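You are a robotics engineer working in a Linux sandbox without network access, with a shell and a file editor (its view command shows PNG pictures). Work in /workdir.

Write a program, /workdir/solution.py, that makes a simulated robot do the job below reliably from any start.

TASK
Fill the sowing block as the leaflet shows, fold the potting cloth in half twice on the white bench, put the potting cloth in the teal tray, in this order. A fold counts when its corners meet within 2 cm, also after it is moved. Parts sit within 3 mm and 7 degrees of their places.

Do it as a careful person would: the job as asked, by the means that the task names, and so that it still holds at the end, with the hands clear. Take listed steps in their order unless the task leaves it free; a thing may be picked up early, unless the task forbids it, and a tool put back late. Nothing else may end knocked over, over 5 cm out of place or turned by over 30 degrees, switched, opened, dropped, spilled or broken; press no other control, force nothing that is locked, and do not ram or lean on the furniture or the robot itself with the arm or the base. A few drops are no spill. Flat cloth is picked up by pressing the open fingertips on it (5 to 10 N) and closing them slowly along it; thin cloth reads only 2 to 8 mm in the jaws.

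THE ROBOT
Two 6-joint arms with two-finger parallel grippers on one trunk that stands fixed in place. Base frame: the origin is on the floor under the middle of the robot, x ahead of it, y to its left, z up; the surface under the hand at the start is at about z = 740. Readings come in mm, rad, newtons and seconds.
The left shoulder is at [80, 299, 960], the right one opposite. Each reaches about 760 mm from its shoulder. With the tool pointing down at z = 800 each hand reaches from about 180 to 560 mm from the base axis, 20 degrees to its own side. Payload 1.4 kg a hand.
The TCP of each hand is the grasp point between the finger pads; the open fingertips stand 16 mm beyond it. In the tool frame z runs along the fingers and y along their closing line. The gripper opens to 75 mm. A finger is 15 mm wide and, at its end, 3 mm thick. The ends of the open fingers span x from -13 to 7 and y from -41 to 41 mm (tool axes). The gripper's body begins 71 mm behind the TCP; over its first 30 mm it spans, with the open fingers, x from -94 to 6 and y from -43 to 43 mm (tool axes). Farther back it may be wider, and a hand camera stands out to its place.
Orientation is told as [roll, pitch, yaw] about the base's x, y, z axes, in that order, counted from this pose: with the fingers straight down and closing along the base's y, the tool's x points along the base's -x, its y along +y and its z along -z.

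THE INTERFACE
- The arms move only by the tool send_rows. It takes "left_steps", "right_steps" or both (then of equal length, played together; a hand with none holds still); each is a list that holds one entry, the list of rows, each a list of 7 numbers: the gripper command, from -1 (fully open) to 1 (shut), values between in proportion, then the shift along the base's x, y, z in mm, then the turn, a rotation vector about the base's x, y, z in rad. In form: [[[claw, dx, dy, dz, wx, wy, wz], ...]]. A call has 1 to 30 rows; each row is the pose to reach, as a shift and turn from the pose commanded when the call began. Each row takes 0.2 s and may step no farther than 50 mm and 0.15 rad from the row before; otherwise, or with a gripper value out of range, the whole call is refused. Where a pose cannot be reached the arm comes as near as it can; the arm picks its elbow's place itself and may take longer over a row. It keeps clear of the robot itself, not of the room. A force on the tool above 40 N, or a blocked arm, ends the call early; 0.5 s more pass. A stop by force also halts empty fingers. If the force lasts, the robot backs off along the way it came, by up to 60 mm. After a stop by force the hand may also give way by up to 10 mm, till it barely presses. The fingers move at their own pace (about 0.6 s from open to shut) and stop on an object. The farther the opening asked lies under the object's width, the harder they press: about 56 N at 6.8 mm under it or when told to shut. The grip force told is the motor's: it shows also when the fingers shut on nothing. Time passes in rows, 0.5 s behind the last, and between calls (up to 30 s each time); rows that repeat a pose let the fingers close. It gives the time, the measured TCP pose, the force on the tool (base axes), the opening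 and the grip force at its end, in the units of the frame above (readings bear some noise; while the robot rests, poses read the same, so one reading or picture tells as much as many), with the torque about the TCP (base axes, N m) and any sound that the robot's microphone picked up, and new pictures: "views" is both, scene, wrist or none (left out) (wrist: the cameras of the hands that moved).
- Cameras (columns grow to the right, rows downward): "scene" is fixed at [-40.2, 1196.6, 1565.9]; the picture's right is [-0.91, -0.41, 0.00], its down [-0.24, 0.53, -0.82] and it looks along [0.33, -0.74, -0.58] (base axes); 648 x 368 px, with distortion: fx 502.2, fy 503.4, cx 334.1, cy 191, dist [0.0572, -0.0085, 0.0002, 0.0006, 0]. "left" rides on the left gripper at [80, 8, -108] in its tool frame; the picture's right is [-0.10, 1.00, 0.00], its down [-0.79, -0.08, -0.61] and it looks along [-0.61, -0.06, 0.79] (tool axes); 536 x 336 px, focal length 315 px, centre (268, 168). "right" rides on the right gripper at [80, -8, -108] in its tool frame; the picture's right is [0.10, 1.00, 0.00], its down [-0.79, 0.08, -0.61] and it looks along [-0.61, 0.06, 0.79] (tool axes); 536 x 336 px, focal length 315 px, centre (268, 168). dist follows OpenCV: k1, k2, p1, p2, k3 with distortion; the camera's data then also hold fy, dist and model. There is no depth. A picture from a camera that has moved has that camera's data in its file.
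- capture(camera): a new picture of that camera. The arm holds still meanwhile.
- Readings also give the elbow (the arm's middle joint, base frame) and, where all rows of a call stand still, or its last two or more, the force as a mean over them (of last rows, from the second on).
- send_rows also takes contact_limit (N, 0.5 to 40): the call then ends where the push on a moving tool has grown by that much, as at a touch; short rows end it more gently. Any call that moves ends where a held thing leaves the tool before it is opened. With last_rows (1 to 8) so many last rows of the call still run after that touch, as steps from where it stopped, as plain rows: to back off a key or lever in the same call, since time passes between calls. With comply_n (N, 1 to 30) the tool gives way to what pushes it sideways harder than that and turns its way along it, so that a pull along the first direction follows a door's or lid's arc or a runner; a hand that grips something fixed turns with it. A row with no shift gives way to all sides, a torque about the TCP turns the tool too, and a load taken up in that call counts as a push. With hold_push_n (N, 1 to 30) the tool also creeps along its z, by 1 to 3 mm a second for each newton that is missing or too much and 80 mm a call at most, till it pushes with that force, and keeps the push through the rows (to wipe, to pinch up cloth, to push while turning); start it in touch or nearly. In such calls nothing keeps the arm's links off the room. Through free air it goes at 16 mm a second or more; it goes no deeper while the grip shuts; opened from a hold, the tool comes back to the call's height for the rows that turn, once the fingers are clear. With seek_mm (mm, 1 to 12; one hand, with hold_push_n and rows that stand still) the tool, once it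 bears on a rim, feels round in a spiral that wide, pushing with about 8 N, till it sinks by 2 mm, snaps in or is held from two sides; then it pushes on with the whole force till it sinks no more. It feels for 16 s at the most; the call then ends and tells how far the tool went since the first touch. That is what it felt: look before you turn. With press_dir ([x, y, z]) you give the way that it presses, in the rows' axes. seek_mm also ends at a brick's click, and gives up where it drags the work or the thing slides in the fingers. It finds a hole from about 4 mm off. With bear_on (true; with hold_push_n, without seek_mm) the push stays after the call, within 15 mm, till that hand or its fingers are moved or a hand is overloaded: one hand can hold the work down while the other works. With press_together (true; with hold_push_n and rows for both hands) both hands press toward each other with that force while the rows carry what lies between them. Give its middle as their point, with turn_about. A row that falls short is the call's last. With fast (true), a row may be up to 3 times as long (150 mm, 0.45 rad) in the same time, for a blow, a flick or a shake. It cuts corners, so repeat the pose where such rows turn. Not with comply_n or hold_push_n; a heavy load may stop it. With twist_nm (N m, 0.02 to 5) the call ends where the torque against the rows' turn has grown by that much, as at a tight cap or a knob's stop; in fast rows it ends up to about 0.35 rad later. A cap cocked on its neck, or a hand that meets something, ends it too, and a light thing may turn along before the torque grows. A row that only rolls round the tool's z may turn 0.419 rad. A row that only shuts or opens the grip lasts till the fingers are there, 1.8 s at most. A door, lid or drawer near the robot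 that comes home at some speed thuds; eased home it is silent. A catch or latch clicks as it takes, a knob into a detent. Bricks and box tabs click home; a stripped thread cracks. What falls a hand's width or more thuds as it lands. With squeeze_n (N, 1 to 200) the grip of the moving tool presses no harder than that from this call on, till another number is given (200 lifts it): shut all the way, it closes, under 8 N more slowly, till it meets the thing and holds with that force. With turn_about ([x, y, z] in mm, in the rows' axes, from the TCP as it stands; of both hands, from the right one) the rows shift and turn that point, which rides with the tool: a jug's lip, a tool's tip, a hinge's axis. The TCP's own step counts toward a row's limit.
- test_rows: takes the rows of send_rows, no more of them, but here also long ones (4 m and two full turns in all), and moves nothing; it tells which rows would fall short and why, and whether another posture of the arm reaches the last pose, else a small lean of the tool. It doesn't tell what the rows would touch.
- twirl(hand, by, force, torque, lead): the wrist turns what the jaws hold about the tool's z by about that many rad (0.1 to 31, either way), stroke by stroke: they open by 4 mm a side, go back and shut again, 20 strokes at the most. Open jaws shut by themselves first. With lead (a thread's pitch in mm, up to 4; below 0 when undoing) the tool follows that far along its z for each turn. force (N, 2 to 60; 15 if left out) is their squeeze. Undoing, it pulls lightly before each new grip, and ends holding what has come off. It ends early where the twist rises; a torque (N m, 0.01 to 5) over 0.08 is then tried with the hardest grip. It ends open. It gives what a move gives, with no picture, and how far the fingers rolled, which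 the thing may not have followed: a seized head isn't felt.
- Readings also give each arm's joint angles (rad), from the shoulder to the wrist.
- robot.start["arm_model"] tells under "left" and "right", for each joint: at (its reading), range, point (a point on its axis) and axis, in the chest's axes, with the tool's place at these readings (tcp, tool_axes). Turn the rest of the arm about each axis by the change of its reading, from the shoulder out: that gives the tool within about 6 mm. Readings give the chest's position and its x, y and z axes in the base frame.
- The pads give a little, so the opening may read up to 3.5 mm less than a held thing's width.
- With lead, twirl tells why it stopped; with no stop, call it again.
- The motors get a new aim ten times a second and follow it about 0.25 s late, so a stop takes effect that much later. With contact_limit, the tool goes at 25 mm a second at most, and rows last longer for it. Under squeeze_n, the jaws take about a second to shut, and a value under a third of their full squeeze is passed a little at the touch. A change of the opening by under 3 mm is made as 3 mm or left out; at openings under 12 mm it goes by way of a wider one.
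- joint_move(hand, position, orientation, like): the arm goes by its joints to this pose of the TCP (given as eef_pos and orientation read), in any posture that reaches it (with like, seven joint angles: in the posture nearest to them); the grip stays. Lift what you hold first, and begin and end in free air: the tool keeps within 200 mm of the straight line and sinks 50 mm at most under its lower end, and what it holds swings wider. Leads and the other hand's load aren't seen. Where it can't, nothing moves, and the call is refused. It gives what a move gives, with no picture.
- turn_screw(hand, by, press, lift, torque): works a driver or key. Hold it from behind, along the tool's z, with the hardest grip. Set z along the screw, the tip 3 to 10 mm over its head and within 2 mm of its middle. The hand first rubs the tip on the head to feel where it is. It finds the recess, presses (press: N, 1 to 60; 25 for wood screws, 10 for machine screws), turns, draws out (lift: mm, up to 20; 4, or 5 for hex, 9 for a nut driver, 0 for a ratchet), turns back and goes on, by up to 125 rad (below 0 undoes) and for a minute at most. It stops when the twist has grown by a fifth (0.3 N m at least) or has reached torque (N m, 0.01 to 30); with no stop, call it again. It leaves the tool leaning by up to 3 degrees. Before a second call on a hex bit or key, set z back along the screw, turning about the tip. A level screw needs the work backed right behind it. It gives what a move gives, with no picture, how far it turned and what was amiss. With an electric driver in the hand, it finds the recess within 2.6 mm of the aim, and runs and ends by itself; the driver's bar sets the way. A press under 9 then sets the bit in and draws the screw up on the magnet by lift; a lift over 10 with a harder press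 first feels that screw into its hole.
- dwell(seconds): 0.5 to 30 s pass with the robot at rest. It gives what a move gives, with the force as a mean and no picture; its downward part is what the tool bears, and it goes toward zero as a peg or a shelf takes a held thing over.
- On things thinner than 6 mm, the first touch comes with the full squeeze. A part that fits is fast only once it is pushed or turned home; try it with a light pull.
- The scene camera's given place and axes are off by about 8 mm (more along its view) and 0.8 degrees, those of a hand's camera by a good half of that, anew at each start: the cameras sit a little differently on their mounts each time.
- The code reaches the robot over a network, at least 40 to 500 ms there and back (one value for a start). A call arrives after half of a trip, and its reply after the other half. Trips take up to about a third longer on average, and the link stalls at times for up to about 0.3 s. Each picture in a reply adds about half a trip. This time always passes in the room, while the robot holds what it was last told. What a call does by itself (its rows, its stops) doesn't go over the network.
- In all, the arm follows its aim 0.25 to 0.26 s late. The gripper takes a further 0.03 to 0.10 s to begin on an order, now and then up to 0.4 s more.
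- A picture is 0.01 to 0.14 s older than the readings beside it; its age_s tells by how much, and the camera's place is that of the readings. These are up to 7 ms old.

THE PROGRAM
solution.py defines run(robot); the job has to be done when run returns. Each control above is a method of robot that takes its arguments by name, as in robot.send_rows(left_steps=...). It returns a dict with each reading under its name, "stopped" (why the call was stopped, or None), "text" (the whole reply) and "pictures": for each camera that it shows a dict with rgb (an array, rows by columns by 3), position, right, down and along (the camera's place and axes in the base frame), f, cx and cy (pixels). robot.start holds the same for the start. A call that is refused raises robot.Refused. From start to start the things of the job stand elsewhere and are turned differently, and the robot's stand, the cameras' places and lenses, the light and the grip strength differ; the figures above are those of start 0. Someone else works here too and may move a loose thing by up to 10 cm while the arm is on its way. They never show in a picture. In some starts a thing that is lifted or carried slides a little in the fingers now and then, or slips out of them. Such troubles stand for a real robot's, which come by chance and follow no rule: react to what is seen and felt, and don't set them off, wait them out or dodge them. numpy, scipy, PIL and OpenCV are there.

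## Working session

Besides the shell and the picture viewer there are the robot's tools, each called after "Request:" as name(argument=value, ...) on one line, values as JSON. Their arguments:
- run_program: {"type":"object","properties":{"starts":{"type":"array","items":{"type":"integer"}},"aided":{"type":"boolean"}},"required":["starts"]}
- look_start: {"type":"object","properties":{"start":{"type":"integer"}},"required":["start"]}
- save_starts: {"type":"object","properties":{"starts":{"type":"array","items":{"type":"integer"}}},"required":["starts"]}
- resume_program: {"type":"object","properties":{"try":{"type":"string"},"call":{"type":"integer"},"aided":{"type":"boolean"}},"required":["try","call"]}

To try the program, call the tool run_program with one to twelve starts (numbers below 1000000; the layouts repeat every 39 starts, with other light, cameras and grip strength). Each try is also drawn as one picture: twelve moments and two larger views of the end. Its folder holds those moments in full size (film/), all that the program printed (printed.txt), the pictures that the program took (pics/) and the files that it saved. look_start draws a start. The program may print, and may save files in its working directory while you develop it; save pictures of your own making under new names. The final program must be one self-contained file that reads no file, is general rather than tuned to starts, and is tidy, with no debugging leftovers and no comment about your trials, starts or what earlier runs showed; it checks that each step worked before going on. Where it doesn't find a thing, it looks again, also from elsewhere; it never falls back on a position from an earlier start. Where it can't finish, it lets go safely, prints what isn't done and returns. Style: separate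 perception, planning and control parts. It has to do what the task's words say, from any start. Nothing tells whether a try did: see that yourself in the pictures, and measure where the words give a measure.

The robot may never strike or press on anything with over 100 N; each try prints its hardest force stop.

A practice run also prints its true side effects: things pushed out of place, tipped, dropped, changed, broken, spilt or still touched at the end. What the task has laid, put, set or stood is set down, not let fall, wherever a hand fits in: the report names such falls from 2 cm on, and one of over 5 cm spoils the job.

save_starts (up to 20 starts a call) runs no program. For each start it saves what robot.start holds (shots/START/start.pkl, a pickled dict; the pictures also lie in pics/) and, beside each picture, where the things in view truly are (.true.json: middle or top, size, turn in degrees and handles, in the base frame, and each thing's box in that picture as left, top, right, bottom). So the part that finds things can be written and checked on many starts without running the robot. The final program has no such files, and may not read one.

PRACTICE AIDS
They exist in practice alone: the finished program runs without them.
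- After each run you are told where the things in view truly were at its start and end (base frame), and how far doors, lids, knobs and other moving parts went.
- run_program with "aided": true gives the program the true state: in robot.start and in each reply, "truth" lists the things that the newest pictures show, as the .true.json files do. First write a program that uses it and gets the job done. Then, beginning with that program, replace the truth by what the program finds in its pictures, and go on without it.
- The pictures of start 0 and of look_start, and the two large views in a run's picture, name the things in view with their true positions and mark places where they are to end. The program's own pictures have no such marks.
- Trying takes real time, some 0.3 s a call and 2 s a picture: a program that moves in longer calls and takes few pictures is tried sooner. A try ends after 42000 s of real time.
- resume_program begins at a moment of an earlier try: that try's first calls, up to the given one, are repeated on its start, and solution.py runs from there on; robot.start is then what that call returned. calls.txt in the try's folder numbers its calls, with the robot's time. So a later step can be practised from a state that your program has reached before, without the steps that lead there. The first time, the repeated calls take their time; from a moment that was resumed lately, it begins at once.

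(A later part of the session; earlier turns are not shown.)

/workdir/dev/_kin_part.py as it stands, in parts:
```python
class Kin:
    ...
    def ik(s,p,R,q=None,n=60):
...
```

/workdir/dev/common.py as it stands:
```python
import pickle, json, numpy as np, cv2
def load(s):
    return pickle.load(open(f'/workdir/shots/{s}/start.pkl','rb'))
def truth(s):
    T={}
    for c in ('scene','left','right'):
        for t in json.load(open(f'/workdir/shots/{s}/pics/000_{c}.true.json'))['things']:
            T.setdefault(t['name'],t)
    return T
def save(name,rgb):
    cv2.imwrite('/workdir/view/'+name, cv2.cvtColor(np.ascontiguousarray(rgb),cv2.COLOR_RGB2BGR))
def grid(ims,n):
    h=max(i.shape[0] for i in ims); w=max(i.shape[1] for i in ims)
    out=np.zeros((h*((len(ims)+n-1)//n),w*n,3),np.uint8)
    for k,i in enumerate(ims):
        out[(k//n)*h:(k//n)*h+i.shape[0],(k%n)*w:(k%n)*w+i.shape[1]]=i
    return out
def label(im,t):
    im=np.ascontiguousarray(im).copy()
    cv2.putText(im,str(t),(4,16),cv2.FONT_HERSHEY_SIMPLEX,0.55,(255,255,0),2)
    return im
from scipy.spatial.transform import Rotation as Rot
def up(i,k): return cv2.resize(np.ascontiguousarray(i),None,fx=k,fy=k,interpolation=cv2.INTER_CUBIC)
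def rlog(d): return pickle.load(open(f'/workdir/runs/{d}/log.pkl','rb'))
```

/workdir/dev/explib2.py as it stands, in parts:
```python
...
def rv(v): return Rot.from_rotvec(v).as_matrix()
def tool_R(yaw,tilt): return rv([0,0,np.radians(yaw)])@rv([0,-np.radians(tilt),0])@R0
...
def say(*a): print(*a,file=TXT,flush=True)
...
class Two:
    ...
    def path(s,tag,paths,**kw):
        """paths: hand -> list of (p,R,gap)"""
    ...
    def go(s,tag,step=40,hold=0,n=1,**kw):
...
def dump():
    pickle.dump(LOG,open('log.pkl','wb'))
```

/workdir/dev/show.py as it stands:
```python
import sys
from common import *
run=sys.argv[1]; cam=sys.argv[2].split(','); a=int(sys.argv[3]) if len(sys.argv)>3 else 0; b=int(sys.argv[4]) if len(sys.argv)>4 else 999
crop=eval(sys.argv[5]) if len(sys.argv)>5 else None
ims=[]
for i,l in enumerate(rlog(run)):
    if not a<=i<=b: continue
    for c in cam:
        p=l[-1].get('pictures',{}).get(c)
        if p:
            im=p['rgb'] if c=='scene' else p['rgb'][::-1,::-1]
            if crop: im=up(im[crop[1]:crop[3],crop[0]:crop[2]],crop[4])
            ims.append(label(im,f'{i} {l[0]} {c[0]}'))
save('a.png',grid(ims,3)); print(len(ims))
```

View /workdir/view/a.png

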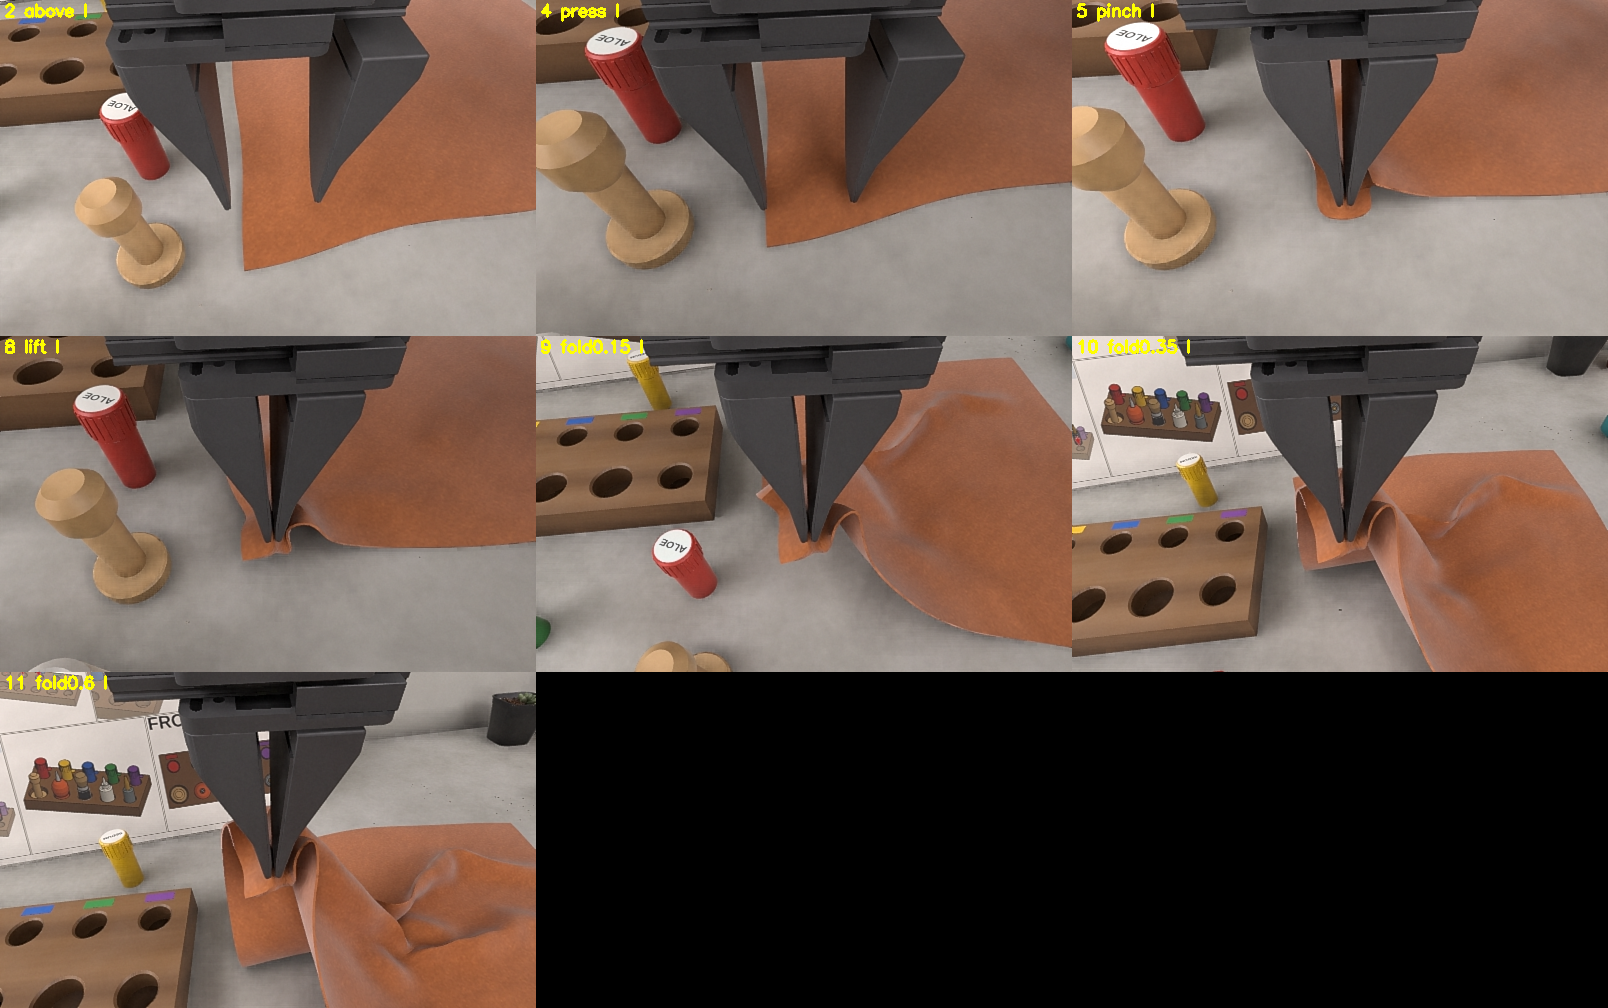

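```bash
cd /workdir/dev
cat > clothlib.py <<'EOF'
N=None
def Ry(t): return rv([0,-np.radians(t),0])
def need_tilt(K,p,Rf,t0=0):
    for t in range(int(t0),70,2):
        q,e=K.ik(np.array(p,float),Ry(t)@Rf)
        if e<0.5 and q[2]>0.62: return t
    return 70
def rep(B,tag): 
    C=np.array(B.T['potting cloth']['own_corners']); say(tag,'pairs',(C[0]-C[3]),(C[1]-C[2]),'top',B.T['potting cloth']['top_z'])
def fold1(B,K,mode,gap=36,side=25,edge=10,short=25,hfac=0.8,zend=772,press=18):
    C=np.array(B.T['potting cloth']['own_corners'])[:,:2]
    near={'left':C[0],'right':C[1]}; far={'left':C[3],'right':C[2]}
    ey=(C[0]-C[1])/np.linalg.norm(C[0]-C[1]); ex=np.array([ey[1],-ey[0]]); ang=np.degrees(np.arctan2(ex[1],ex[0]))
    sg={'left':1,'right':-1}; G={};Rf={};mv={}
    for h in sg:
        if mode=='x': G[h]=near[h]+ex*(edge+gap/2)-ey*sg[h]*side; Rf[h]=tool_R(ang-90*sg[h],0); mv[h]=ex*gap/2
        else: G[h]=near[h]+ex*side-ey*sg[h]*(edge+gap/2); Rf[h]=tool_R(ang,0); mv[h]=-ey*sg[h]*gap/2
    B.go('up',**{h:([300,200*sg[h],950],N,gap) for h in sg})
    B.go('above',**{h:([*G[h],900],Rf[h],N) for h in sg})
    B.go('near',**{h:([*G[h],770],N,N) for h in sg},step=25)
    B.go('press',**{h:([*G[h],757-press],N,N) for h in sg},step=8,hold=2,views='wrist')
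    B.go('pinch',**{h:([*(G[h]+mv[h]),757-press],N,0) for h in sg},n=10,hold=2,views='both')
    P={}
    for h in sg:
        a=G[h]+mv[h]; b=far[h]+(a-near[h])@ey*ey-ex*short; L=np.linalg.norm(b-a); P[h]=[]
        for u in np.linspace(0,1,25)[1:]:
            s=(1-np.cos(np.pi*u))/2; z=757+hfac*L/2*(np.sin(np.pi*u) if u<.5 else 0.5*np.sin(np.pi*u)+0.5*(1-s)*2)+(zend-757)*s
            P[h].append(np.r_[a+(b-a)*s,z])
    T=[];t=0
    for i in range(24):
        t=max(need_tilt(K[h],P[h][i],Rf[h],t) for h in sg); T.append(t)
    for i in range(22,-1,-1): T[i]=max(T[i],T[i+1]-6)
    say('tilts',T)
    for k in range(0,24,6):
        B.path(f'arc{k}',{h:[(P[h][i],Ry(T[i])@Rf[h],0) for i in range(k,k+6)] for h in sg},views='both')
    B.go('open',**{h:(N,N,40) for h in sg},n=4,hold=2,views='both'); rep(B,'opened')
    B.go('off',**{h:(B.cp[h]+[-30,0,90],N,N) for h in sg},step=20)
    B.go('back',left=([380,150,950],tool_R(-45,0),N),right=([400,-250,950],tool_R(30,0),N),views='both'); rep(B,'fold1')
EOF
cat > e4.py <<'EOF'
def run(robot):
    B=Two(robot); K={h:Kin(robot.start,h) for h in ('left','right')}
    fold1(B,K,'x')
    dump()
EOF
cat explib2.py _kin_part.py clothlib.py e4.py > ../solution.py
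```

```text
(no output)
```

Request:
run_program(starts=[5], aided=true)

```text
start 5: the program ran to its end; ended at 36 s after 12 calls; force stops 0; side effects: none; picture: runs/007_start5/film.png
truly, at the start (base frame, mm): sowing block middle [552.0, 247.0, 754.0], turned -92.0 degrees; red seed tube middle [434.0, 128.0, 769.0], turned 61.0 degrees; yellow seed tube middle [655.0, 185.0, 769.0], turned 112.0 degrees; blue seed tube middle [374.0, 401.0, 769.0], turned 175.0 degrees; green seed tube middle [414.0, 239.0, 769.0], turned 2.0 degrees; purple seed tube middle [431.0, 354.0, 769.0], turned 33.0 degrees; soil tamper middle [368.0, 122.0, 775.0], turned 123.0 degrees; dust blower middle [323.0, 227.0, 782.0], turned -148.0 degrees; leaf brush middle [313.0, 382.0, 781.0], turned 122.0 degrees; dropper bottle middle [304.0, 125.0, 780.0], turned -137.0 degrees; seedling dibber middle [524.0, 418.0, 784.0], turned -65.0 degrees; potting cloth middle [533.0, -92.0, 741.0], its own corners [[353.0, 71.0, 742.0], [362.0, -252.0, 741.0], [705.0, -248.0, 741.0], [695.0, 75.0, 741.0]], 100% lying open; white bench top [598.0, -50.0, 740.0], turned -90.0 degrees; teal tray top [561.0, -403.0, 744.0], turned -100.0 degrees
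truly, at the end (base frame, mm): sowing block middle [552.0, 247.0, 754.0], turned -92.0 degrees; red seed tube middle [434.0, 128.0, 769.0], turned 61.0 degrees; yellow seed tube middle [655.0, 185.0, 769.0], turned 112.0 degrees; blue seed tube middle [374.0, 401.0, 769.0], turned 175.0 degrees; green seed tube middle [414.0, 239.0, 769.0], turned 2.0 degrees; purple seed tube middle [431.0, 354.0, 769.0], turned 33.0 degrees; soil tamper middle [368.0, 122.0, 775.0], turned 123.0 degrees; dust blower middle [323.0, 227.0, 782.0], turned -148.0 degrees; dropper bottle middle [304.0, 125.0, 780.0], turned -137.0 degrees; seedling dibber middle [524.0, 418.0, 784.0], turned -65.0 degrees; potting cloth middle [633.0, -100.0, 744.0], its own corners [[664.0, 65.0, 743.0], [654.0, -228.0, 754.0], [686.0, -258.0, 741.0], [681.0, 65.0, 741.0]], 45% lying open; white bench top [598.0, -50.0, 740.0], turned -90.0 degrees; teal tray top [561.0, -403.0, 744.0], turned -100.0 degrees; teal tray middle [561.0, -403.0, 752.0], turned -100.0 degrees; sowing leaflet middle [808.0, 212.0, 873.0], turned -86.0 degrees
```

```bash
cd /workdir/dev; R=$(ls ../runs | tail -1); cut -c1-200 ../runs/$R/log.txt | tail -n +7; python3 show.py $R scene,left,right 5 10
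```

```text
4 press left t 9.8 p [383.5  45.  757.7] err [ 1.8 -1.8 18.7] F [-1.0, 0.8, 7.0] gap 35.8 0.0 None []
4 press right t 9.8 p [ 390.  -226.   756.1] err [ 0.7  0.2 17.1] F [-1.6, 0.8, 11.1] gap 36.1 0.3 None []
      cloth [[353, 71, 742], [362, -252, 741], [705, -248, 741], [695, 75, 741]] 742.0 1.0
5 pinch left t 13.2 p [396.5  42.6 757.4] err [-3.2 -4.7 18.4] F [-1.9, 0.3, 7.3] gap 1.2 54.1 None []
5 pinch right t 13.2 p [ 401.5 -225.3  756.3] err [-5.8  0.4 17.3] F [-4.2, 0.8, 10.9] gap 1.4 54.1 None []
      cloth [[384, 66, 742], [384, -251, 741], [685, -258, 741], [686, 66, 741]] 756.0 0.94
tilts [0, 0, 0, 0, 0, 0, 0, 0, 4, 8, 12, 16, 20, 24, 26, 30, 34, 36, 38, 40, 44, 44, 46, 46]
6 arc0 left t 15.7 p [438.8  46.4 837.3] err [-0.6 -1.2  1.4] F [-2.4, 2.2, -0.6] gap 1.2 53.7 None []
6 arc0 right t 15.7 p [ 448.1 -223.6  837.3] err [1.  1.8 1.2] F [-2.9, 0.8, -0.3] gap 1.4 53.9 None []
      cloth [[428, 63, 807], [436, -251, 811], [686, -259, 741], [685, 65, 741]] 831.0 0.8
7 arc6 left t 18.0 p [533.5  46.2 874.8] err [-1.7 -2.1  1.9] F [5.8, -4.1, 1.0] gap 1.2 53.3 None []
7 arc6 right t 18.0 p [ 541.5 -222.2  873.7] err [-1.8  2.5  0.4] F [-4.8, -1.6, -0.4] gap 1.4 54.3 None []
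      cloth [[528, 66, 841], [541, -250, 843], [686, -259, 741], [685, 65, 741]] 865.0 0.54
8 arc12 left t 20.5 p [630.3  46.4 824.9] err [-0.7 -2.6  0.9] F [1.8, -2.0, 0.1] gap 1.2 53.7 None []
8 arc12 right t 20.5 p [ 637.7 -221.2  825.5] err [-1.8  2.8  1.3] F [4.8, 1.6, -0.9] gap 1.4 54.1 None []
      cloth [[635, 61, 786], [640, -250, 795], [686, -259, 741], [685, 65, 741]] 815.0 0.45
9 arc18 left t 22.8 p [670.   48.2 773.7] err [-0.7 -1.1  1.7] F [-7.6, 4.7, 2.0] gap 1.2 53.8 None []
9 arc18 right t 22.8 p [ 679.7 -220.9  775.7] err [0.4 2.8 3.7] F [-6.9, -1.6, 2.8] gap 1.4 53.3 None []
      cloth [[677, 63, 742], [685, -250, 750], [686, -259, 741], [685, 65, 741]] 767.0 0.44
10 open left t 30.1 p [674.3  46.4 781.3] err [ 3.6 -2.9  9.3] F [0.8, 0.0, 1.2] gap 40.1 0.0 None []
10 open right t 30.1 p [ 681.6 -223.   776.9] err [2.3 0.7 4.9] F [-0.1, 1.0, -0.1] gap 40.3 0.1 None []
      cloth [[665, 64, 743], [657, -230, 752], [686, -258, 741], [681, 65, 741]] 760.0 0.45
opened pairs [-16.  -1.   2.] [-29.  28.  11.] top 760.0
11 off left t 32.1 p [641.3  50.6 858.7] err [ 0.6  1.3 -3.3] F [5.2, -4.1, 0.3] gap 40.1 0.1 None []
11 off right t 32.1 p [ 650.4 -224.4  858.2] err [ 1.1 -0.7 -3.8] F [2.0, 0.7, -1.5] gap 40.3 0.0 None []
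12 back left t 35.1 p [379.9 150.6 949.3] err [-0.1  0.6 -0.7] F [1.0, -0.7, 1.1] gap 40.1 0.0 None []
12 back right t 35.1 p [ 400.5 -248.7  948.5] err [ 0.5  1.3 -1.5] F [4.8, 0.8, 1.4] gap 40.3 0.1 None []
      cloth [[664, 65, 743], [654, -228, 754], [686, -258, 741], [681, 65, 741]] 762.0 0.45
fold1 pairs [-17.   0.   2.] [-32.  30.  13.] top 762.0
18
```

View /workdir/view/a.png

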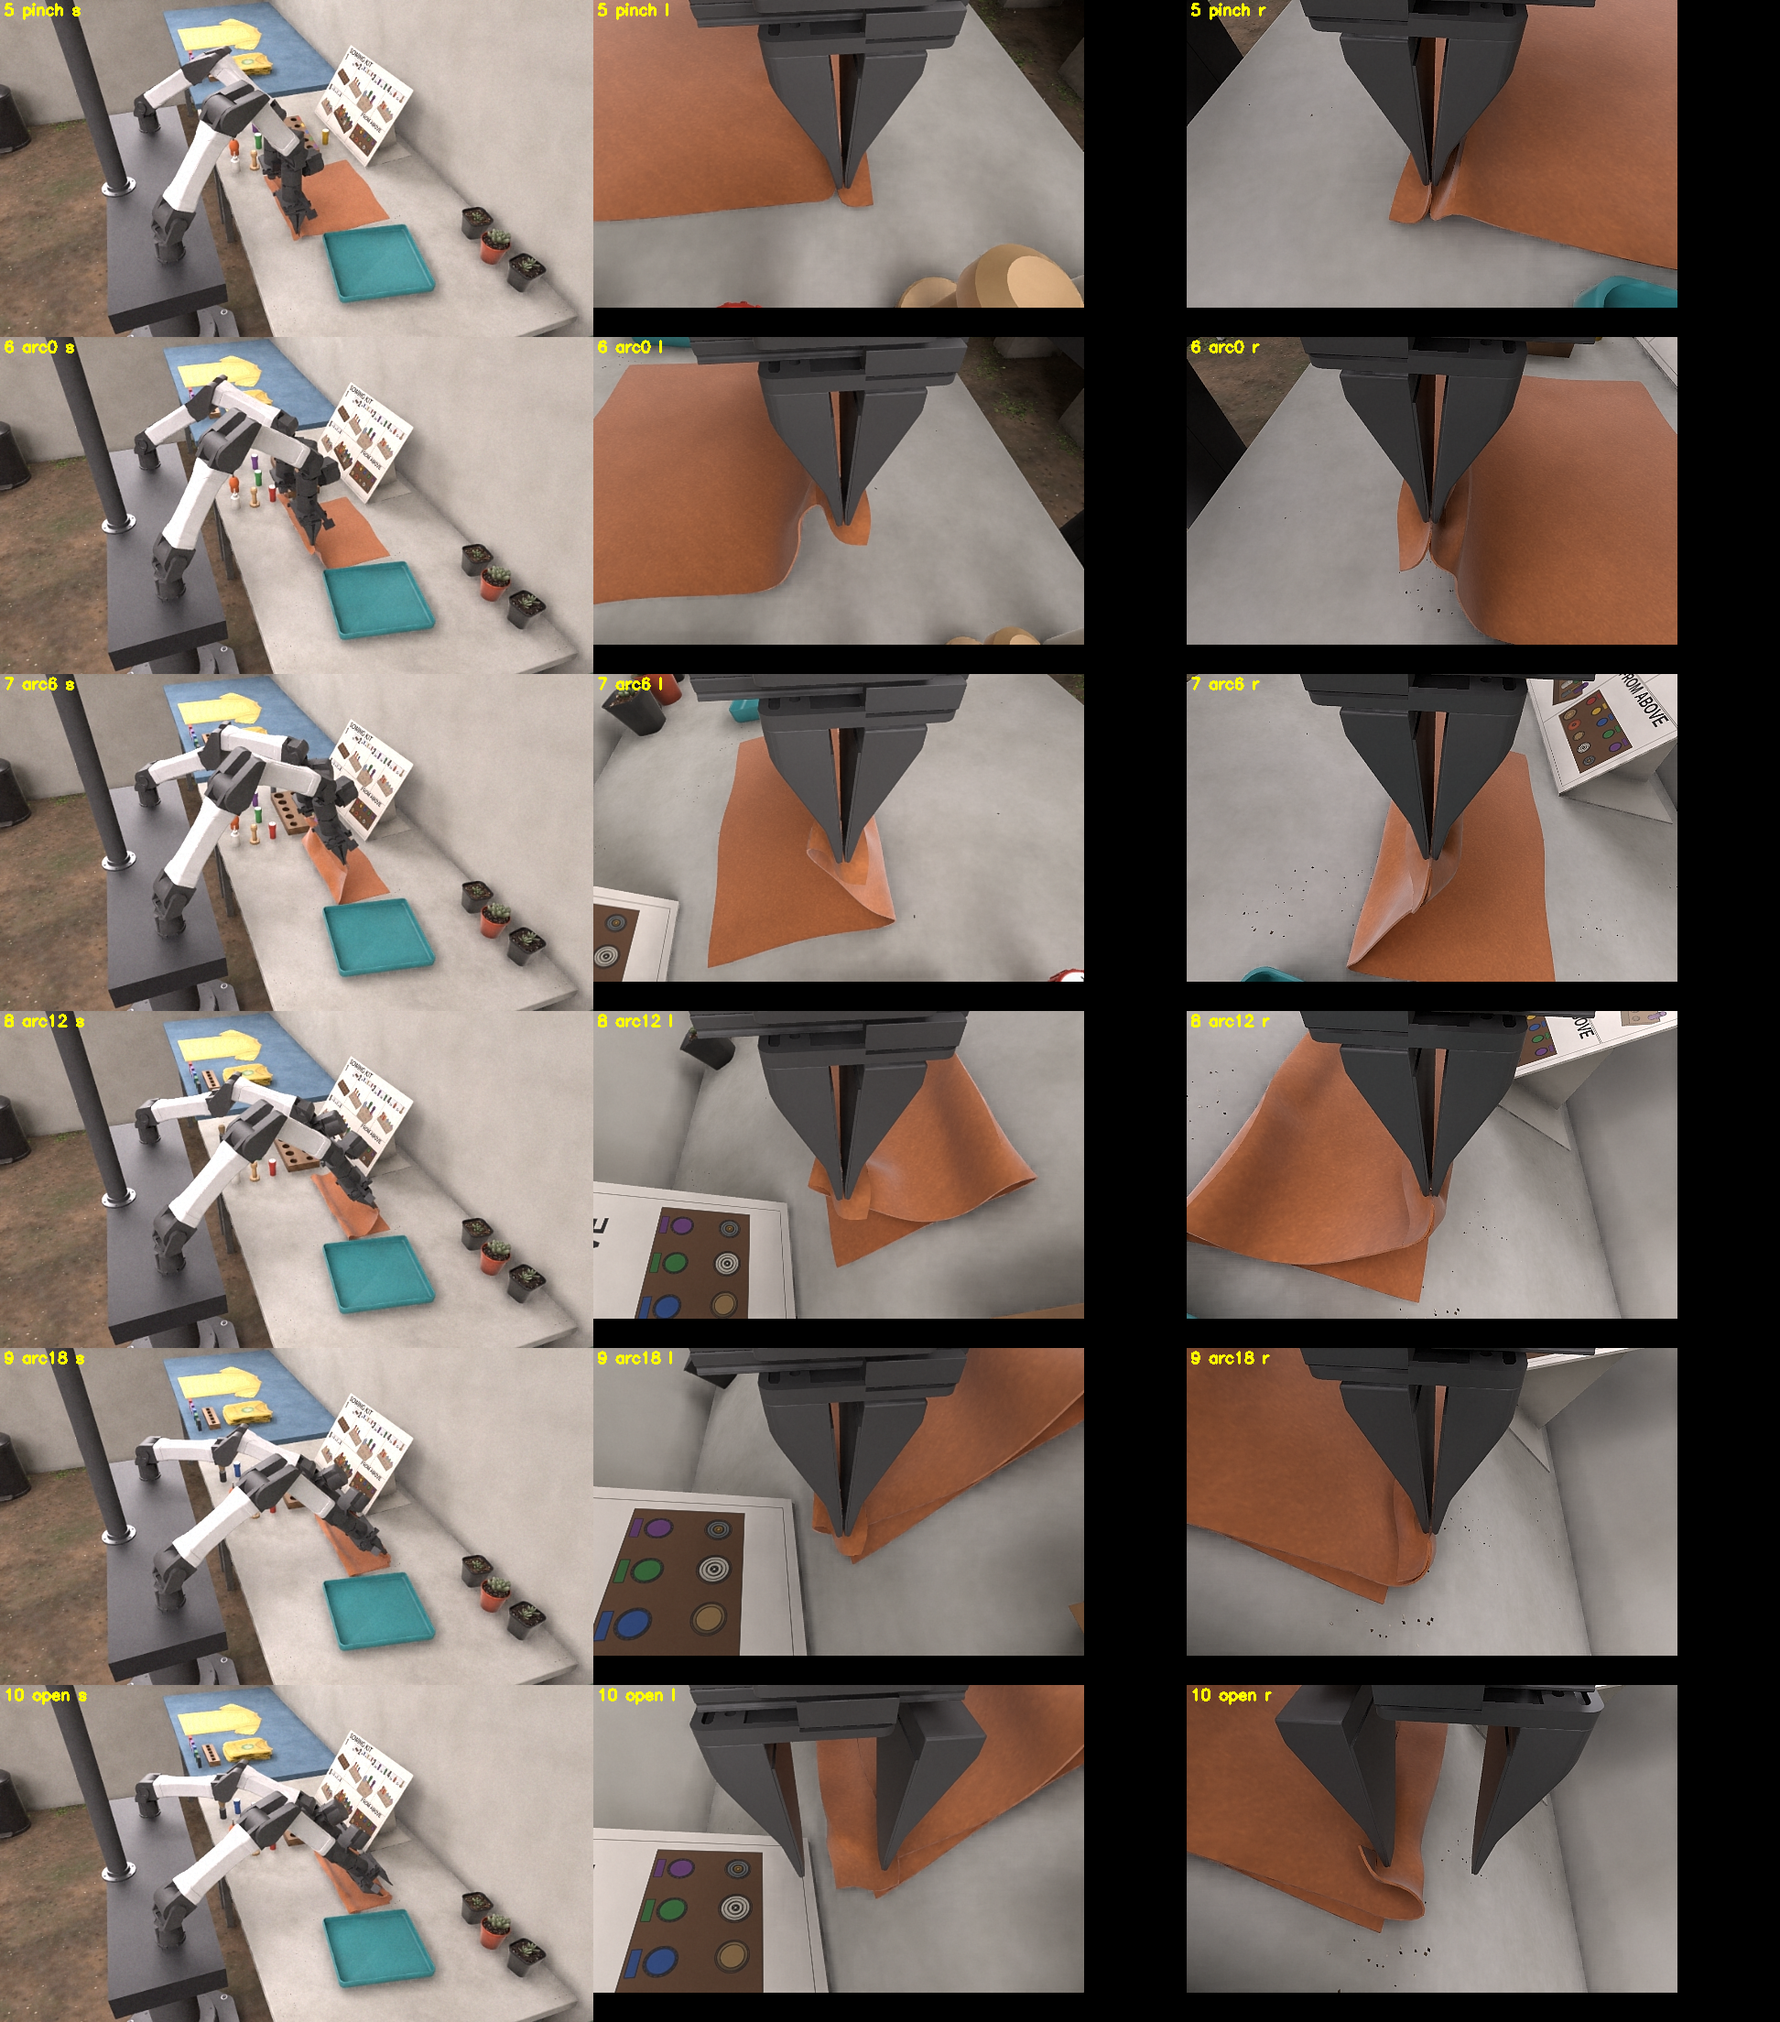

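```bash
cd /workdir/dev; R=$(ls ../runs | tail -1); python3 show.py $R scene,left,right 12 12
```

```text
3
```

View /workdir/view/a.png

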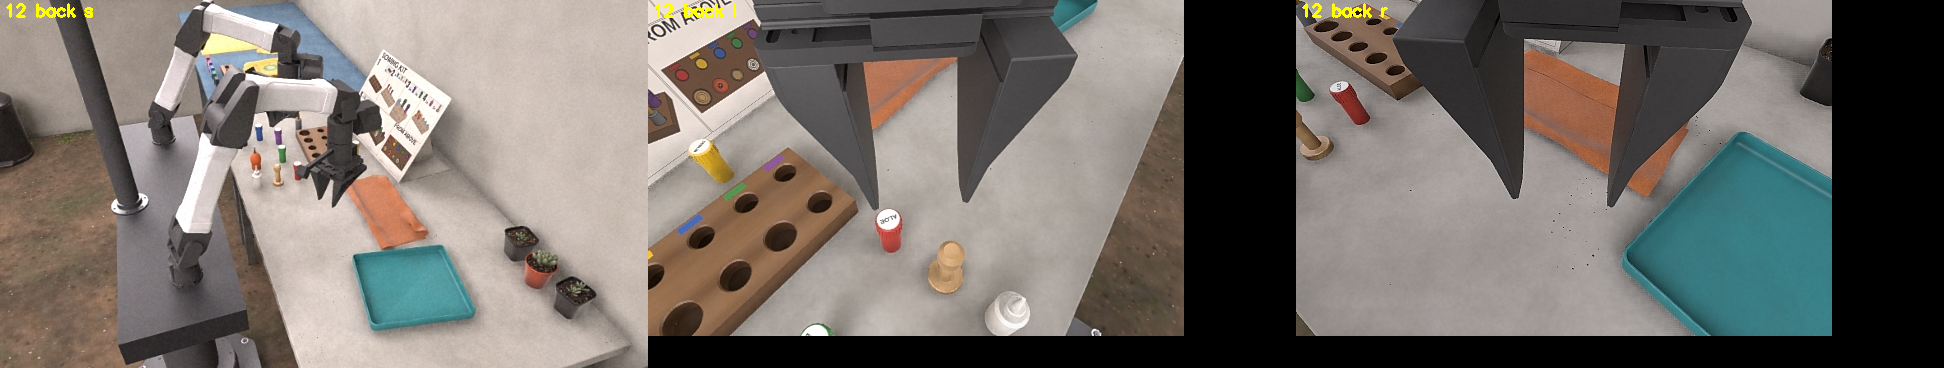

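```bash
cd /workdir/dev
cat >> clothlib.py <<'EOF'
def corners(B): return np.array(B.T['potting cloth']['own_corners'],float)
def follow(B,K,tag,W,Rf,step=20,views='both',gap=0,tmin=0):
    """W: hand -> waypoints; tilt about y as needed"""
    P={h:[] for h in W}; cur={h:B.cp[h] for h in W}
    for i in range(len(next(iter(W.values())))):
        n=int(np.ceil(max(np.linalg.norm(np.array(W[h][i])-cur[h]) for h in W)/step))
        for h in W: P[h]+=[cur[h]+(np.array(W[h][i])-cur[h])*k/n for k in range(1,n+1)]; cur[h]=P[h][-1]
    n=len(P[h]); T=[max(need_tilt(K[h],P[h][i],Rf[h],tmin) for h in W) for i in range(n)]
    for i in range(n-2,-1,-1): T[i]=max(T[i],T[i+1]-4)
    t=getattr(B,'tilt',0)
    for i in range(n): T[i]=t=float(np.clip(T[i],t-4,t+8))
    B.tilt=t; say('tilts',T)
    for k in range(0,n,30):
        B.path(tag,{h:[(P[h][i],Ry(T[i])@Rf[h],gap) for i in range(k,min(n,k+30))] for h in W},views=views if k+30>=n else 'none')
def slay1(B,K,xn,gap=36,side=25,edge=10,press=18,zend=768):
    C=corners(B)[:,:2]
    near={'left':C[0],'right':C[1]}
    ey=(C[0]-C[1])/np.linalg.norm(C[0]-C[1]); ex=np.array([ey[1],-ey[0]]); ang=np.degrees(np.arctan2(ex[1],ex[0]))
    sg={'left':1,'right':-1}; G={};Rf={}
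    for h in sg: G[h]=near[h]+ex*(edge+gap/2)-ey*sg[h]*side; Rf[h]=tool_R(ang-90*sg[h],0)
    mv=ex*gap/2
    B.go('up',**{h:([300,200*sg[h],950],N,gap) for h in sg})
    B.go('above',**{h:([*G[h],900],Rf[h],N) for h in sg})
    B.go('near',**{h:([*G[h],770],N,N) for h in sg},step=25)
    B.go('press',**{h:([*G[h],757-press],N,N) for h in sg},step=8,hold=2)
    B.go('pinch',**{h:([*(G[h]+mv),757-press],N,0) for h in sg},n=10,hold=2)
    at=lambda x,z:{h:[*(G[h]+ex*(x-G['left'][0]/2-G['right'][0]/2)),z] for h in sg}
    way=lambda *pts:{h:[at(*p)[h] for p in pts] for h in sg}
    x0=G['left'][0]+18
    follow(B,K,'hang',way((x0,800),((x0+xn)/2,950),(xn-20,1075)),Rf)
    follow(B,K,'touch',way((xn+30,1040),(xn+70,1010)),Rf)
    follow(B,K,'half',way((xn+190,895)),Rf)
    C=corners(B)[:,:2]; bot={'left':C[3],'right':C[2]}
    end={h:bot[h]+ex*(edge+gap)-ey*sg[h]*side for h in sg}
    W={h:[] for h in sg}
    for h in sg:
        a=B.cp[h]
        for s,z in ((.25,895),(.5,872),(.8,820),(1,zend)): W[h].append([*(a[:2]+(end[h]-a[:2])*s),z])
    follow(B,K,'top',W,Rf)
    B.go('open',**{h:([*(B.cp[h][:2]-mv),zend],N,gap) for h in sg},n=4,hold=1,views='both'); rep(B,'opened')
    B.go('off',**{h:(B.cp[h]+[0,0,120],N,N) for h in sg},step=20,views='both'); rep(B,'fold1')
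EOF
cat > e4.py <<'EOF'
def run(robot):
    B=Two(robot); K={h:Kin(robot.start,h) for h in ('left','right')}
    slay1(B,K,330)
    dump()
EOF
cat explib2.py _kin_part.py clothlib.py e4.py > ../solution.py
```

```text
(no output)
```

Request:
run_program(starts=[5], aided=true)

```text
start 5: the program ran to its end; ended at 31 s after 11 calls; force stops 0; side effects: none; picture: runs/008_start5/film.png
truly, at the start (base frame, mm): sowing block middle [552.0, 247.0, 754.0], turned -92.0 degrees; red seed tube middle [434.0, 128.0, 769.0], turned 61.0 degrees; yellow seed tube middle [655.0, 185.0, 769.0], turned 112.0 degrees; blue seed tube middle [374.0, 401.0, 769.0], turned 175.0 degrees; green seed tube middle [414.0, 239.0, 769.0], turned 2.0 degrees; purple seed tube middle [431.0, 354.0, 769.0], turned 33.0 degrees; soil tamper middle [368.0, 122.0, 775.0], turned 123.0 degrees; dust blower middle [323.0, 227.0, 782.0], turned -148.0 degrees; leaf brush middle [313.0, 382.0, 781.0], turned 122.0 degrees; dropper bottle middle [304.0, 125.0, 780.0], turned -137.0 degrees; seedling dibber middle [524.0, 418.0, 784.0], turned -65.0 degrees; potting cloth middle [533.0, -92.0, 741.0], its own corners [[353.0, 71.0, 742.0], [362.0, -252.0, 741.0], [705.0, -248.0, 741.0], [695.0, 75.0, 741.0]], 100% lying open; white bench top [598.0, -50.0, 740.0], turned -90.0 degrees; teal tray top [561.0, -403.0, 744.0], turned -100.0 degrees
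truly, at the end (base frame, mm): sowing block middle [552.0, 247.0, 754.0], turned -92.0 degrees; red seed tube middle [434.0, 128.0, 769.0], turned 61.0 degrees; yellow seed tube middle [655.0, 185.0, 769.0], turned 112.0 degrees; green seed tube middle [414.0, 239.0, 769.0], turned 2.0 degrees; purple seed tube middle [431.0, 354.0, 769.0], turned 33.0 degrees; soil tamper middle [388.0, 184.0, 775.0], turned 120.0 degrees; dust blower middle [323.0, 227.0, 782.0], turned -148.0 degrees; dropper bottle middle [304.0, 125.0, 780.0], turned -137.0 degrees; seedling dibber middle [524.0, 418.0, 784.0], turned -65.0 degrees; potting cloth middle [409.0, 3.0, 755.0], its own corners [[540.0, 102.0, 741.0], [353.0, 48.0, 741.0], [451.0, -102.0, 741.0], [395.0, 67.0, 741.0]], 33% lying open; white bench top [598.0, -50.0, 740.0], turned -90.0 degrees; teal tray top [561.0, -403.0, 744.0], turned -100.0 degrees; teal tray middle [561.0, -403.0, 752.0], turned -100.0 degrees; sowing leaflet middle [808.0, 212.0, 873.0], turned -86.0 degrees
```

```bash
cd /workdir/dev; R=$(ls ../runs | tail -1); cut -c1-170 ../runs/$R/log.txt | tail -n +9; python3 show.py $R scene,left,right 5 11
```

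```text
5 pinch left t 12.8 p [396.8  44.1 757.5] err [-2.9 -3.2 18.5] F [-3.2, 0.1, 5.8] gap 1.3 48.1 None []
5 pinch right t 12.8 p [ 401.8 -227.7  755.9] err [-5.5 -2.  16.9] F [-3.2, 1.3, 10.9] gap 0.0 41.4 None []
tilts [0.0, 0.0, 0.0, 0.0, 0.0, 0.0, 0.0, 0.0, 0.0, 0.0, 0.0, 0.0, 0.0, 0.0, 4.0, 8.0, 12.0, 16.0, 20.0]
6 hang left t 18.0 p [ 306.9   45.2 1073.6] err [ 0.7  0.5 -1.4] F [0.3, -1.8, 0.6] gap 1.3 47.2 None []
6 hang right t 18.0 p [ 314.9 -229.1 1073.6] err [ 1.1 -0.8 -1.4] F [0.5, 0.3, -0.5] gap 0.0 41.8 None []
      cloth [[326, 70, 1042], [266, 65, 787], [451, -102, 741], [253, 67, 786]] 1064.0 0.23
tilts [18.0, 16.0, 14.0, 14.0, 12.0, 10.0, 10.0]
7 touch left t 21.4 p [ 394.2   47.8 1010.3] err [-2.   0.6  0.3] F [-2.3, 2.0, -2.5] gap 1.3 47.9 None []
7 touch right t 21.4 p [ 403.3 -226.3 1009.8] err [-0.5 -0.5 -0.2] F [-3.6, -1.2, -2.0] gap 0.0 41.7 None []
      cloth [[407, 70, 978], [354, 49, 741], [450, -102, 741], [389, 75, 741]] 1002.0 0.22
tilts [8.0, 8.0, 8.0, 8.0, 8.0, 10.0, 12.0, 12.0, 14.0]
8 half left t 24.9 p [515.   49.1 896.8] err [-1.1 -1.4  1.8] F [-7.6, 5.6, -2.1] gap 1.3 47.7 None []
8 half right t 24.9 p [ 522.7 -221.8  897.1] err [-1.1  0.7  2.1] F [-0.4, -0.1, 1.4] gap 0.0 41.8 None []
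      cloth [[530, 69, 864], [354, 47, 741], [451, -102, 741], [395, 65, 742]] 888.0 0.31
tilts [12.0, 10.0, 8.0, 6.0, 4.0, 2.0, 0.0, 0.0, 0.0, 0.0, 0.0, 0.0]
9 top left t 27.0 p [487.2  47.9 882. ] err [ 45.5   6.6 114. ] F [-6.9, 5.7, -1.4] gap 1.3 47.5 None ['right hand out of reach, approached as far as the arm can']
9 top right t 27.0 p [ 513.7 -167.7  884.4] err [ 17.4 -92.  116.4] F [0.1, -0.8, -0.6] gap 0.0 41.9 None ['right hand out of reach, approached as far as the arm can']
      cloth [[500, 70, 848], [354, 48, 741], [451, -102, 741], [395, 66, 741]] 874.0 0.29
10 open left t 28.9 p [481.1  48.7 849.2] err [11.9  1.3 81.2] F [2.8, -1.7, 0.3] gap 8.6 0.0 None ['right hand out of reach, approached as far as the arm can']
10 open right t 28.9 p [ 511.7 -166.8  867.8] err [16.   1.4 99.8] F [0.4, -0.8, 0.0] gap 10.0 0.0 None ['right hand out of reach, approached as far as the arm can']
      cloth [[540, 102, 741], [353, 48, 741], [451, -102, 741], [395, 67, 741]] 797.0 0.33
opened pairs [145.  35.   0.] [-98. 150.   0.] top 797.0
11 off left t 30.8 p [499.4  39.6 922.7] err [ 18.3  -9.1 -46.5] F [-2.4, 1.8, -2.0] gap 35.6 0.0 None ['left hand out of reach, approached as far as the arm can']
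11 off right t 30.8 p [ 510.5 -166.8  947.8] err [ -1.2   0.  -40. ] F [2.9, 0.1, -0.1] gap 36.0 0.1 None ['left hand out of reach, approached as far as the arm can']
      cloth [[540, 102, 741], [353, 48, 741], [451, -102, 741], [395, 67, 741]] 797.0 0.33
fold1 pairs [145.  35.   0.] [-98. 150.   0.] top 797.0
18
```

View /workdir/view/a.png

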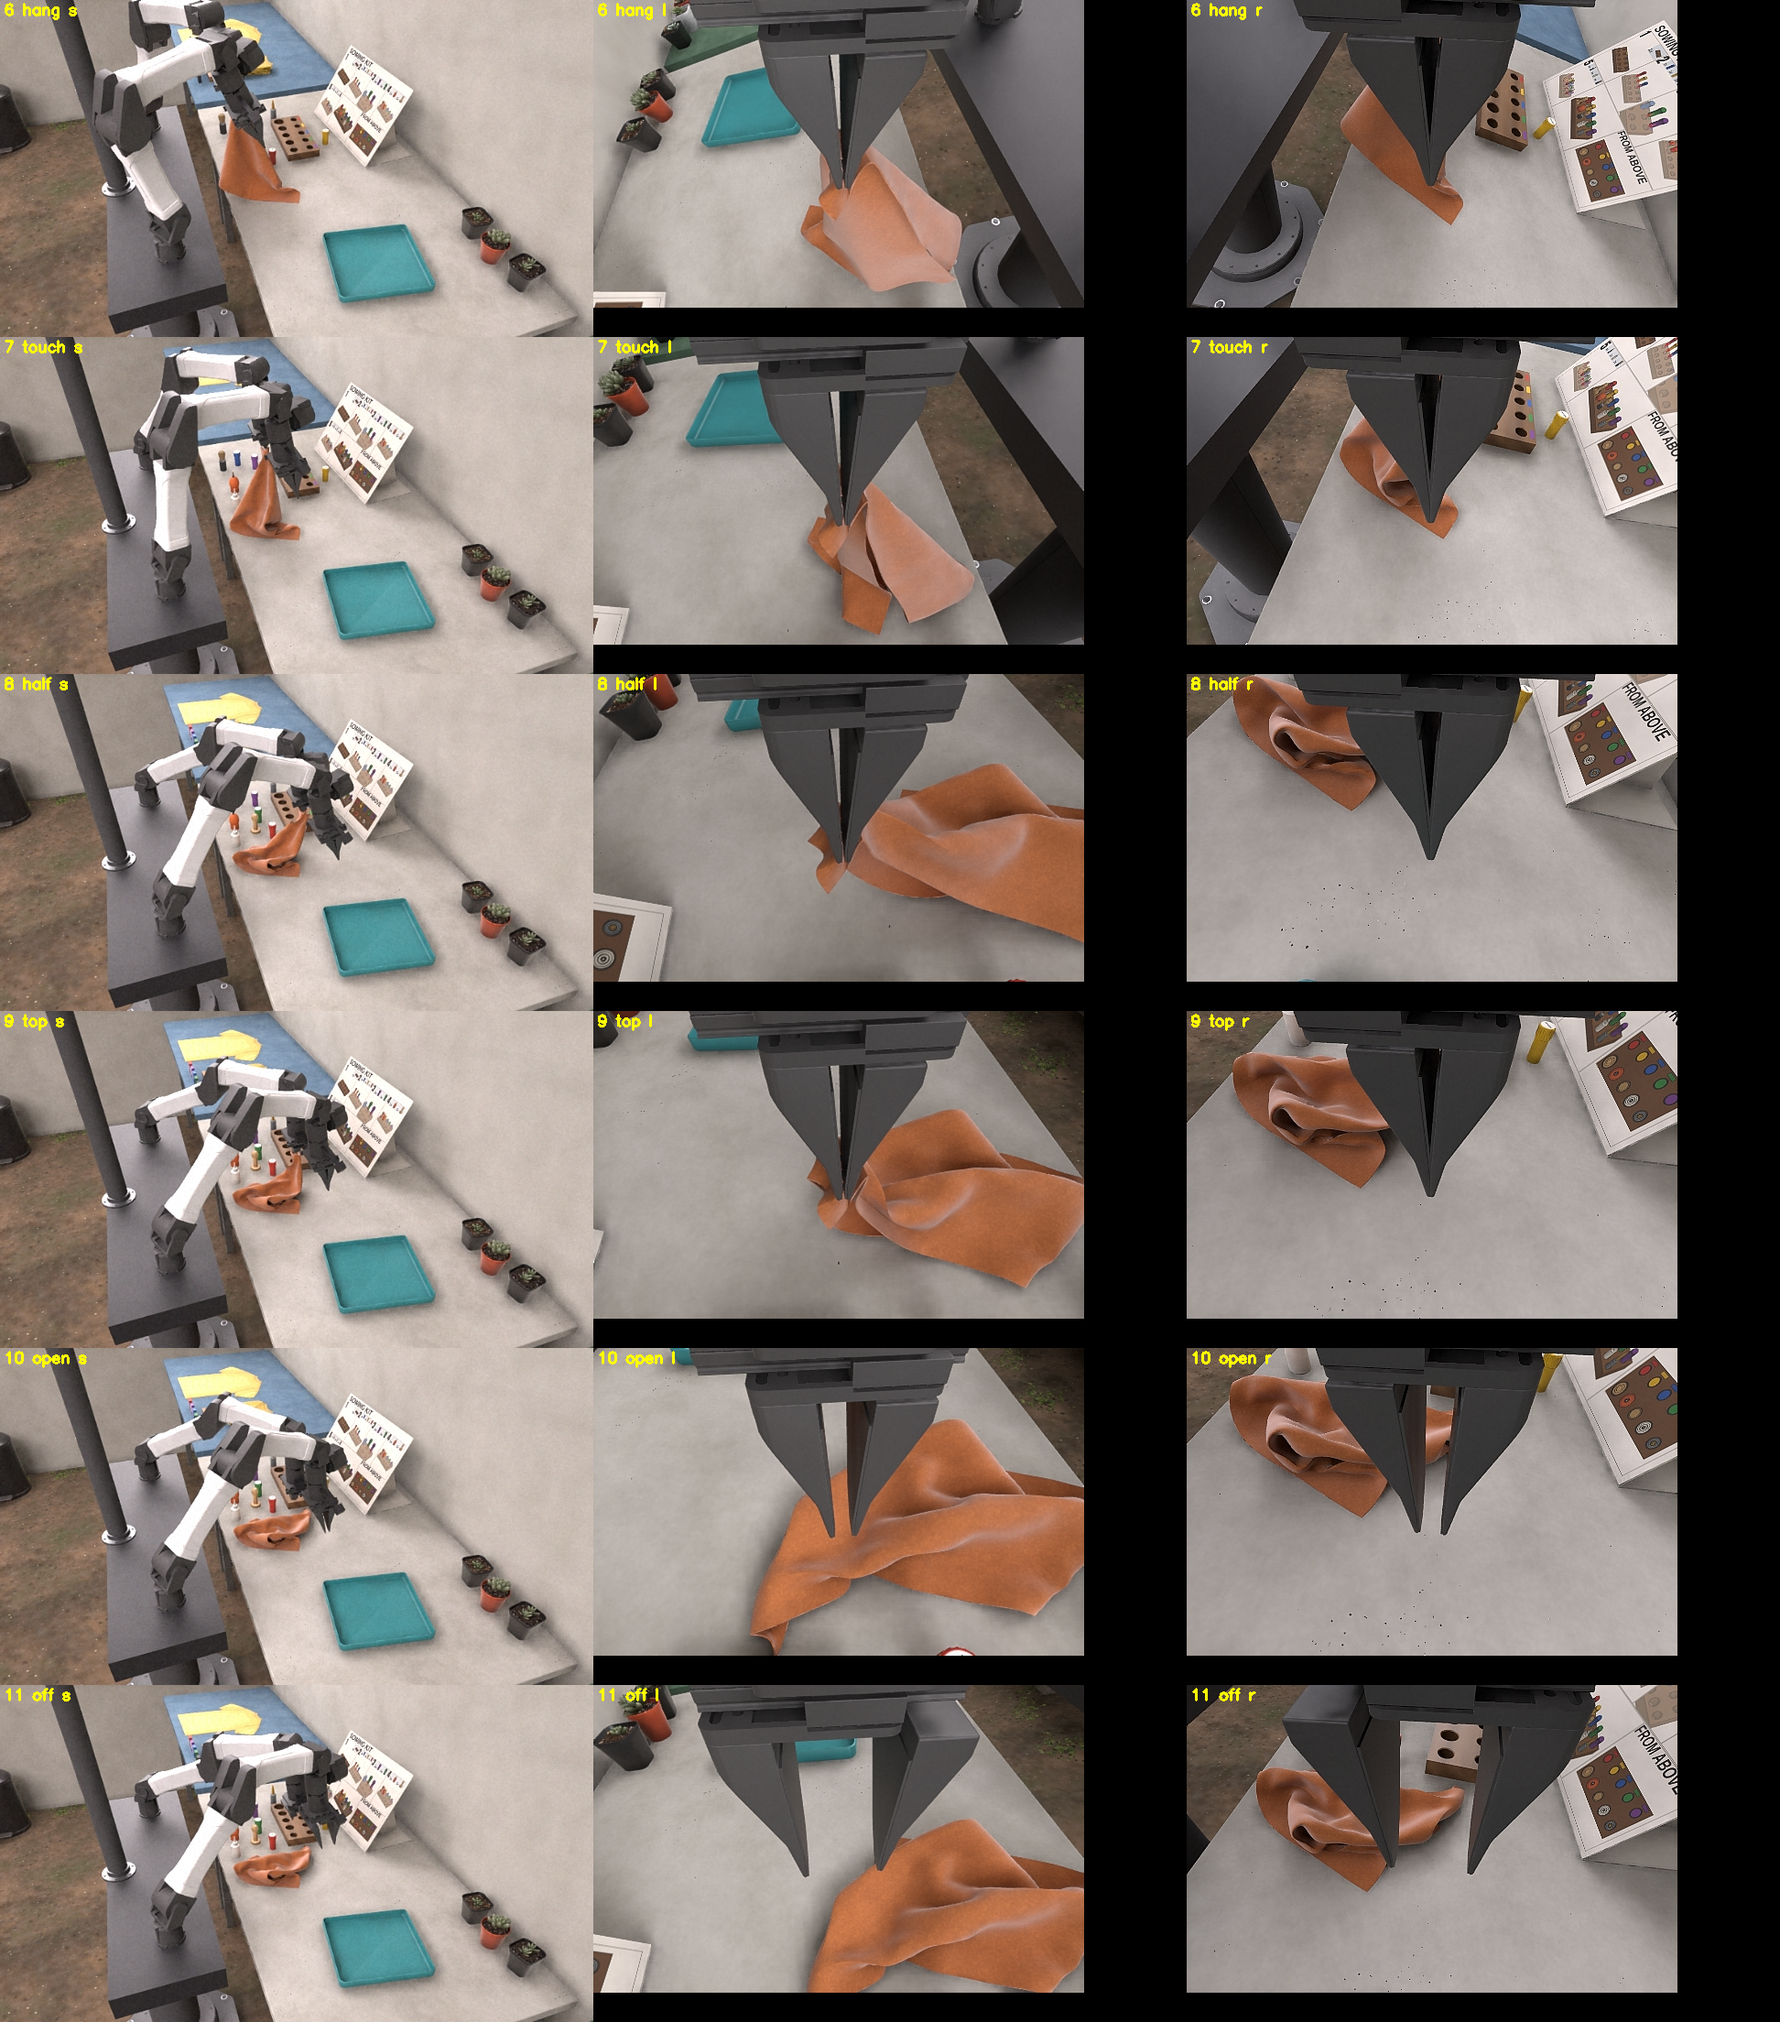

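```bash
cd /workdir/dev; cat > e5.py <<'EOF'
def run(robot):
    B=Two(robot); h='right'
    B.go('up',left=([300,300,1000],N,40),right=([380,-200,900],N,40))
    B.go('above',right=([420,-120,800],tool_R(0,0),N))
    k=0
    for gap,press,n,roll,one in [(36,18,10,0,1),(36,18,10,0,0),(24,18,10,0,0),(16,18,8,0,0),(50,18,12,0,0),(36,8,10,0,0),(36,30,10,0,0),(36,18,3,0,0),(36,18,10,2,0),(36,18,10,-2,0),(36,18,10,4,0),(36,18,10,-4,0),(24,18,10,3,0),(24,18,10,-3,0)]:
        c=np.array(B.T['potting cloth']['own_corners'])[:,:2]; u=0.12+0.04*(k%4); v=0.2+0.1*(k//4); k+=1
        g=c[1]+(c[2]-c[1])*u+(c[0]-c[1])*v
        R=rv([np.radians(roll),0,0])@tool_R(0,0)
        B.go('near',right=([*g,775],R,gap),step=25,hold=1)
        B.go('press',right=([*g,757-press],N,N),step=10,hold=1)
        F=B.r['right_contact_force']; M=B.r['right_moment']; o=B.r['right_orientation']
        B.go('pinch',right=([*(g+[0,one*gap/2]),757-press],N,0),n=n,hold=2,views='wrist')
        g1=B.gap[h]
        B.go('lift',right=([*g,790],N,N),step=15,views='wrist')
        print((gap,press,n,roll,one),'F',F,'M',M,'o',o,'gap',g1,B.gap[h],'top',B.T['potting cloth']['top_z'])
        B.go('down',right=([*g,760],N,N),step=15); B.go('open',right=(N,N,gap),n=3); B.go('up',right=([*g,790],N,N))
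    dump()
EOF
cat explib2.py _kin_part.py clothlib.py e5.py > ../solution.py
```

```text
(no output)
```

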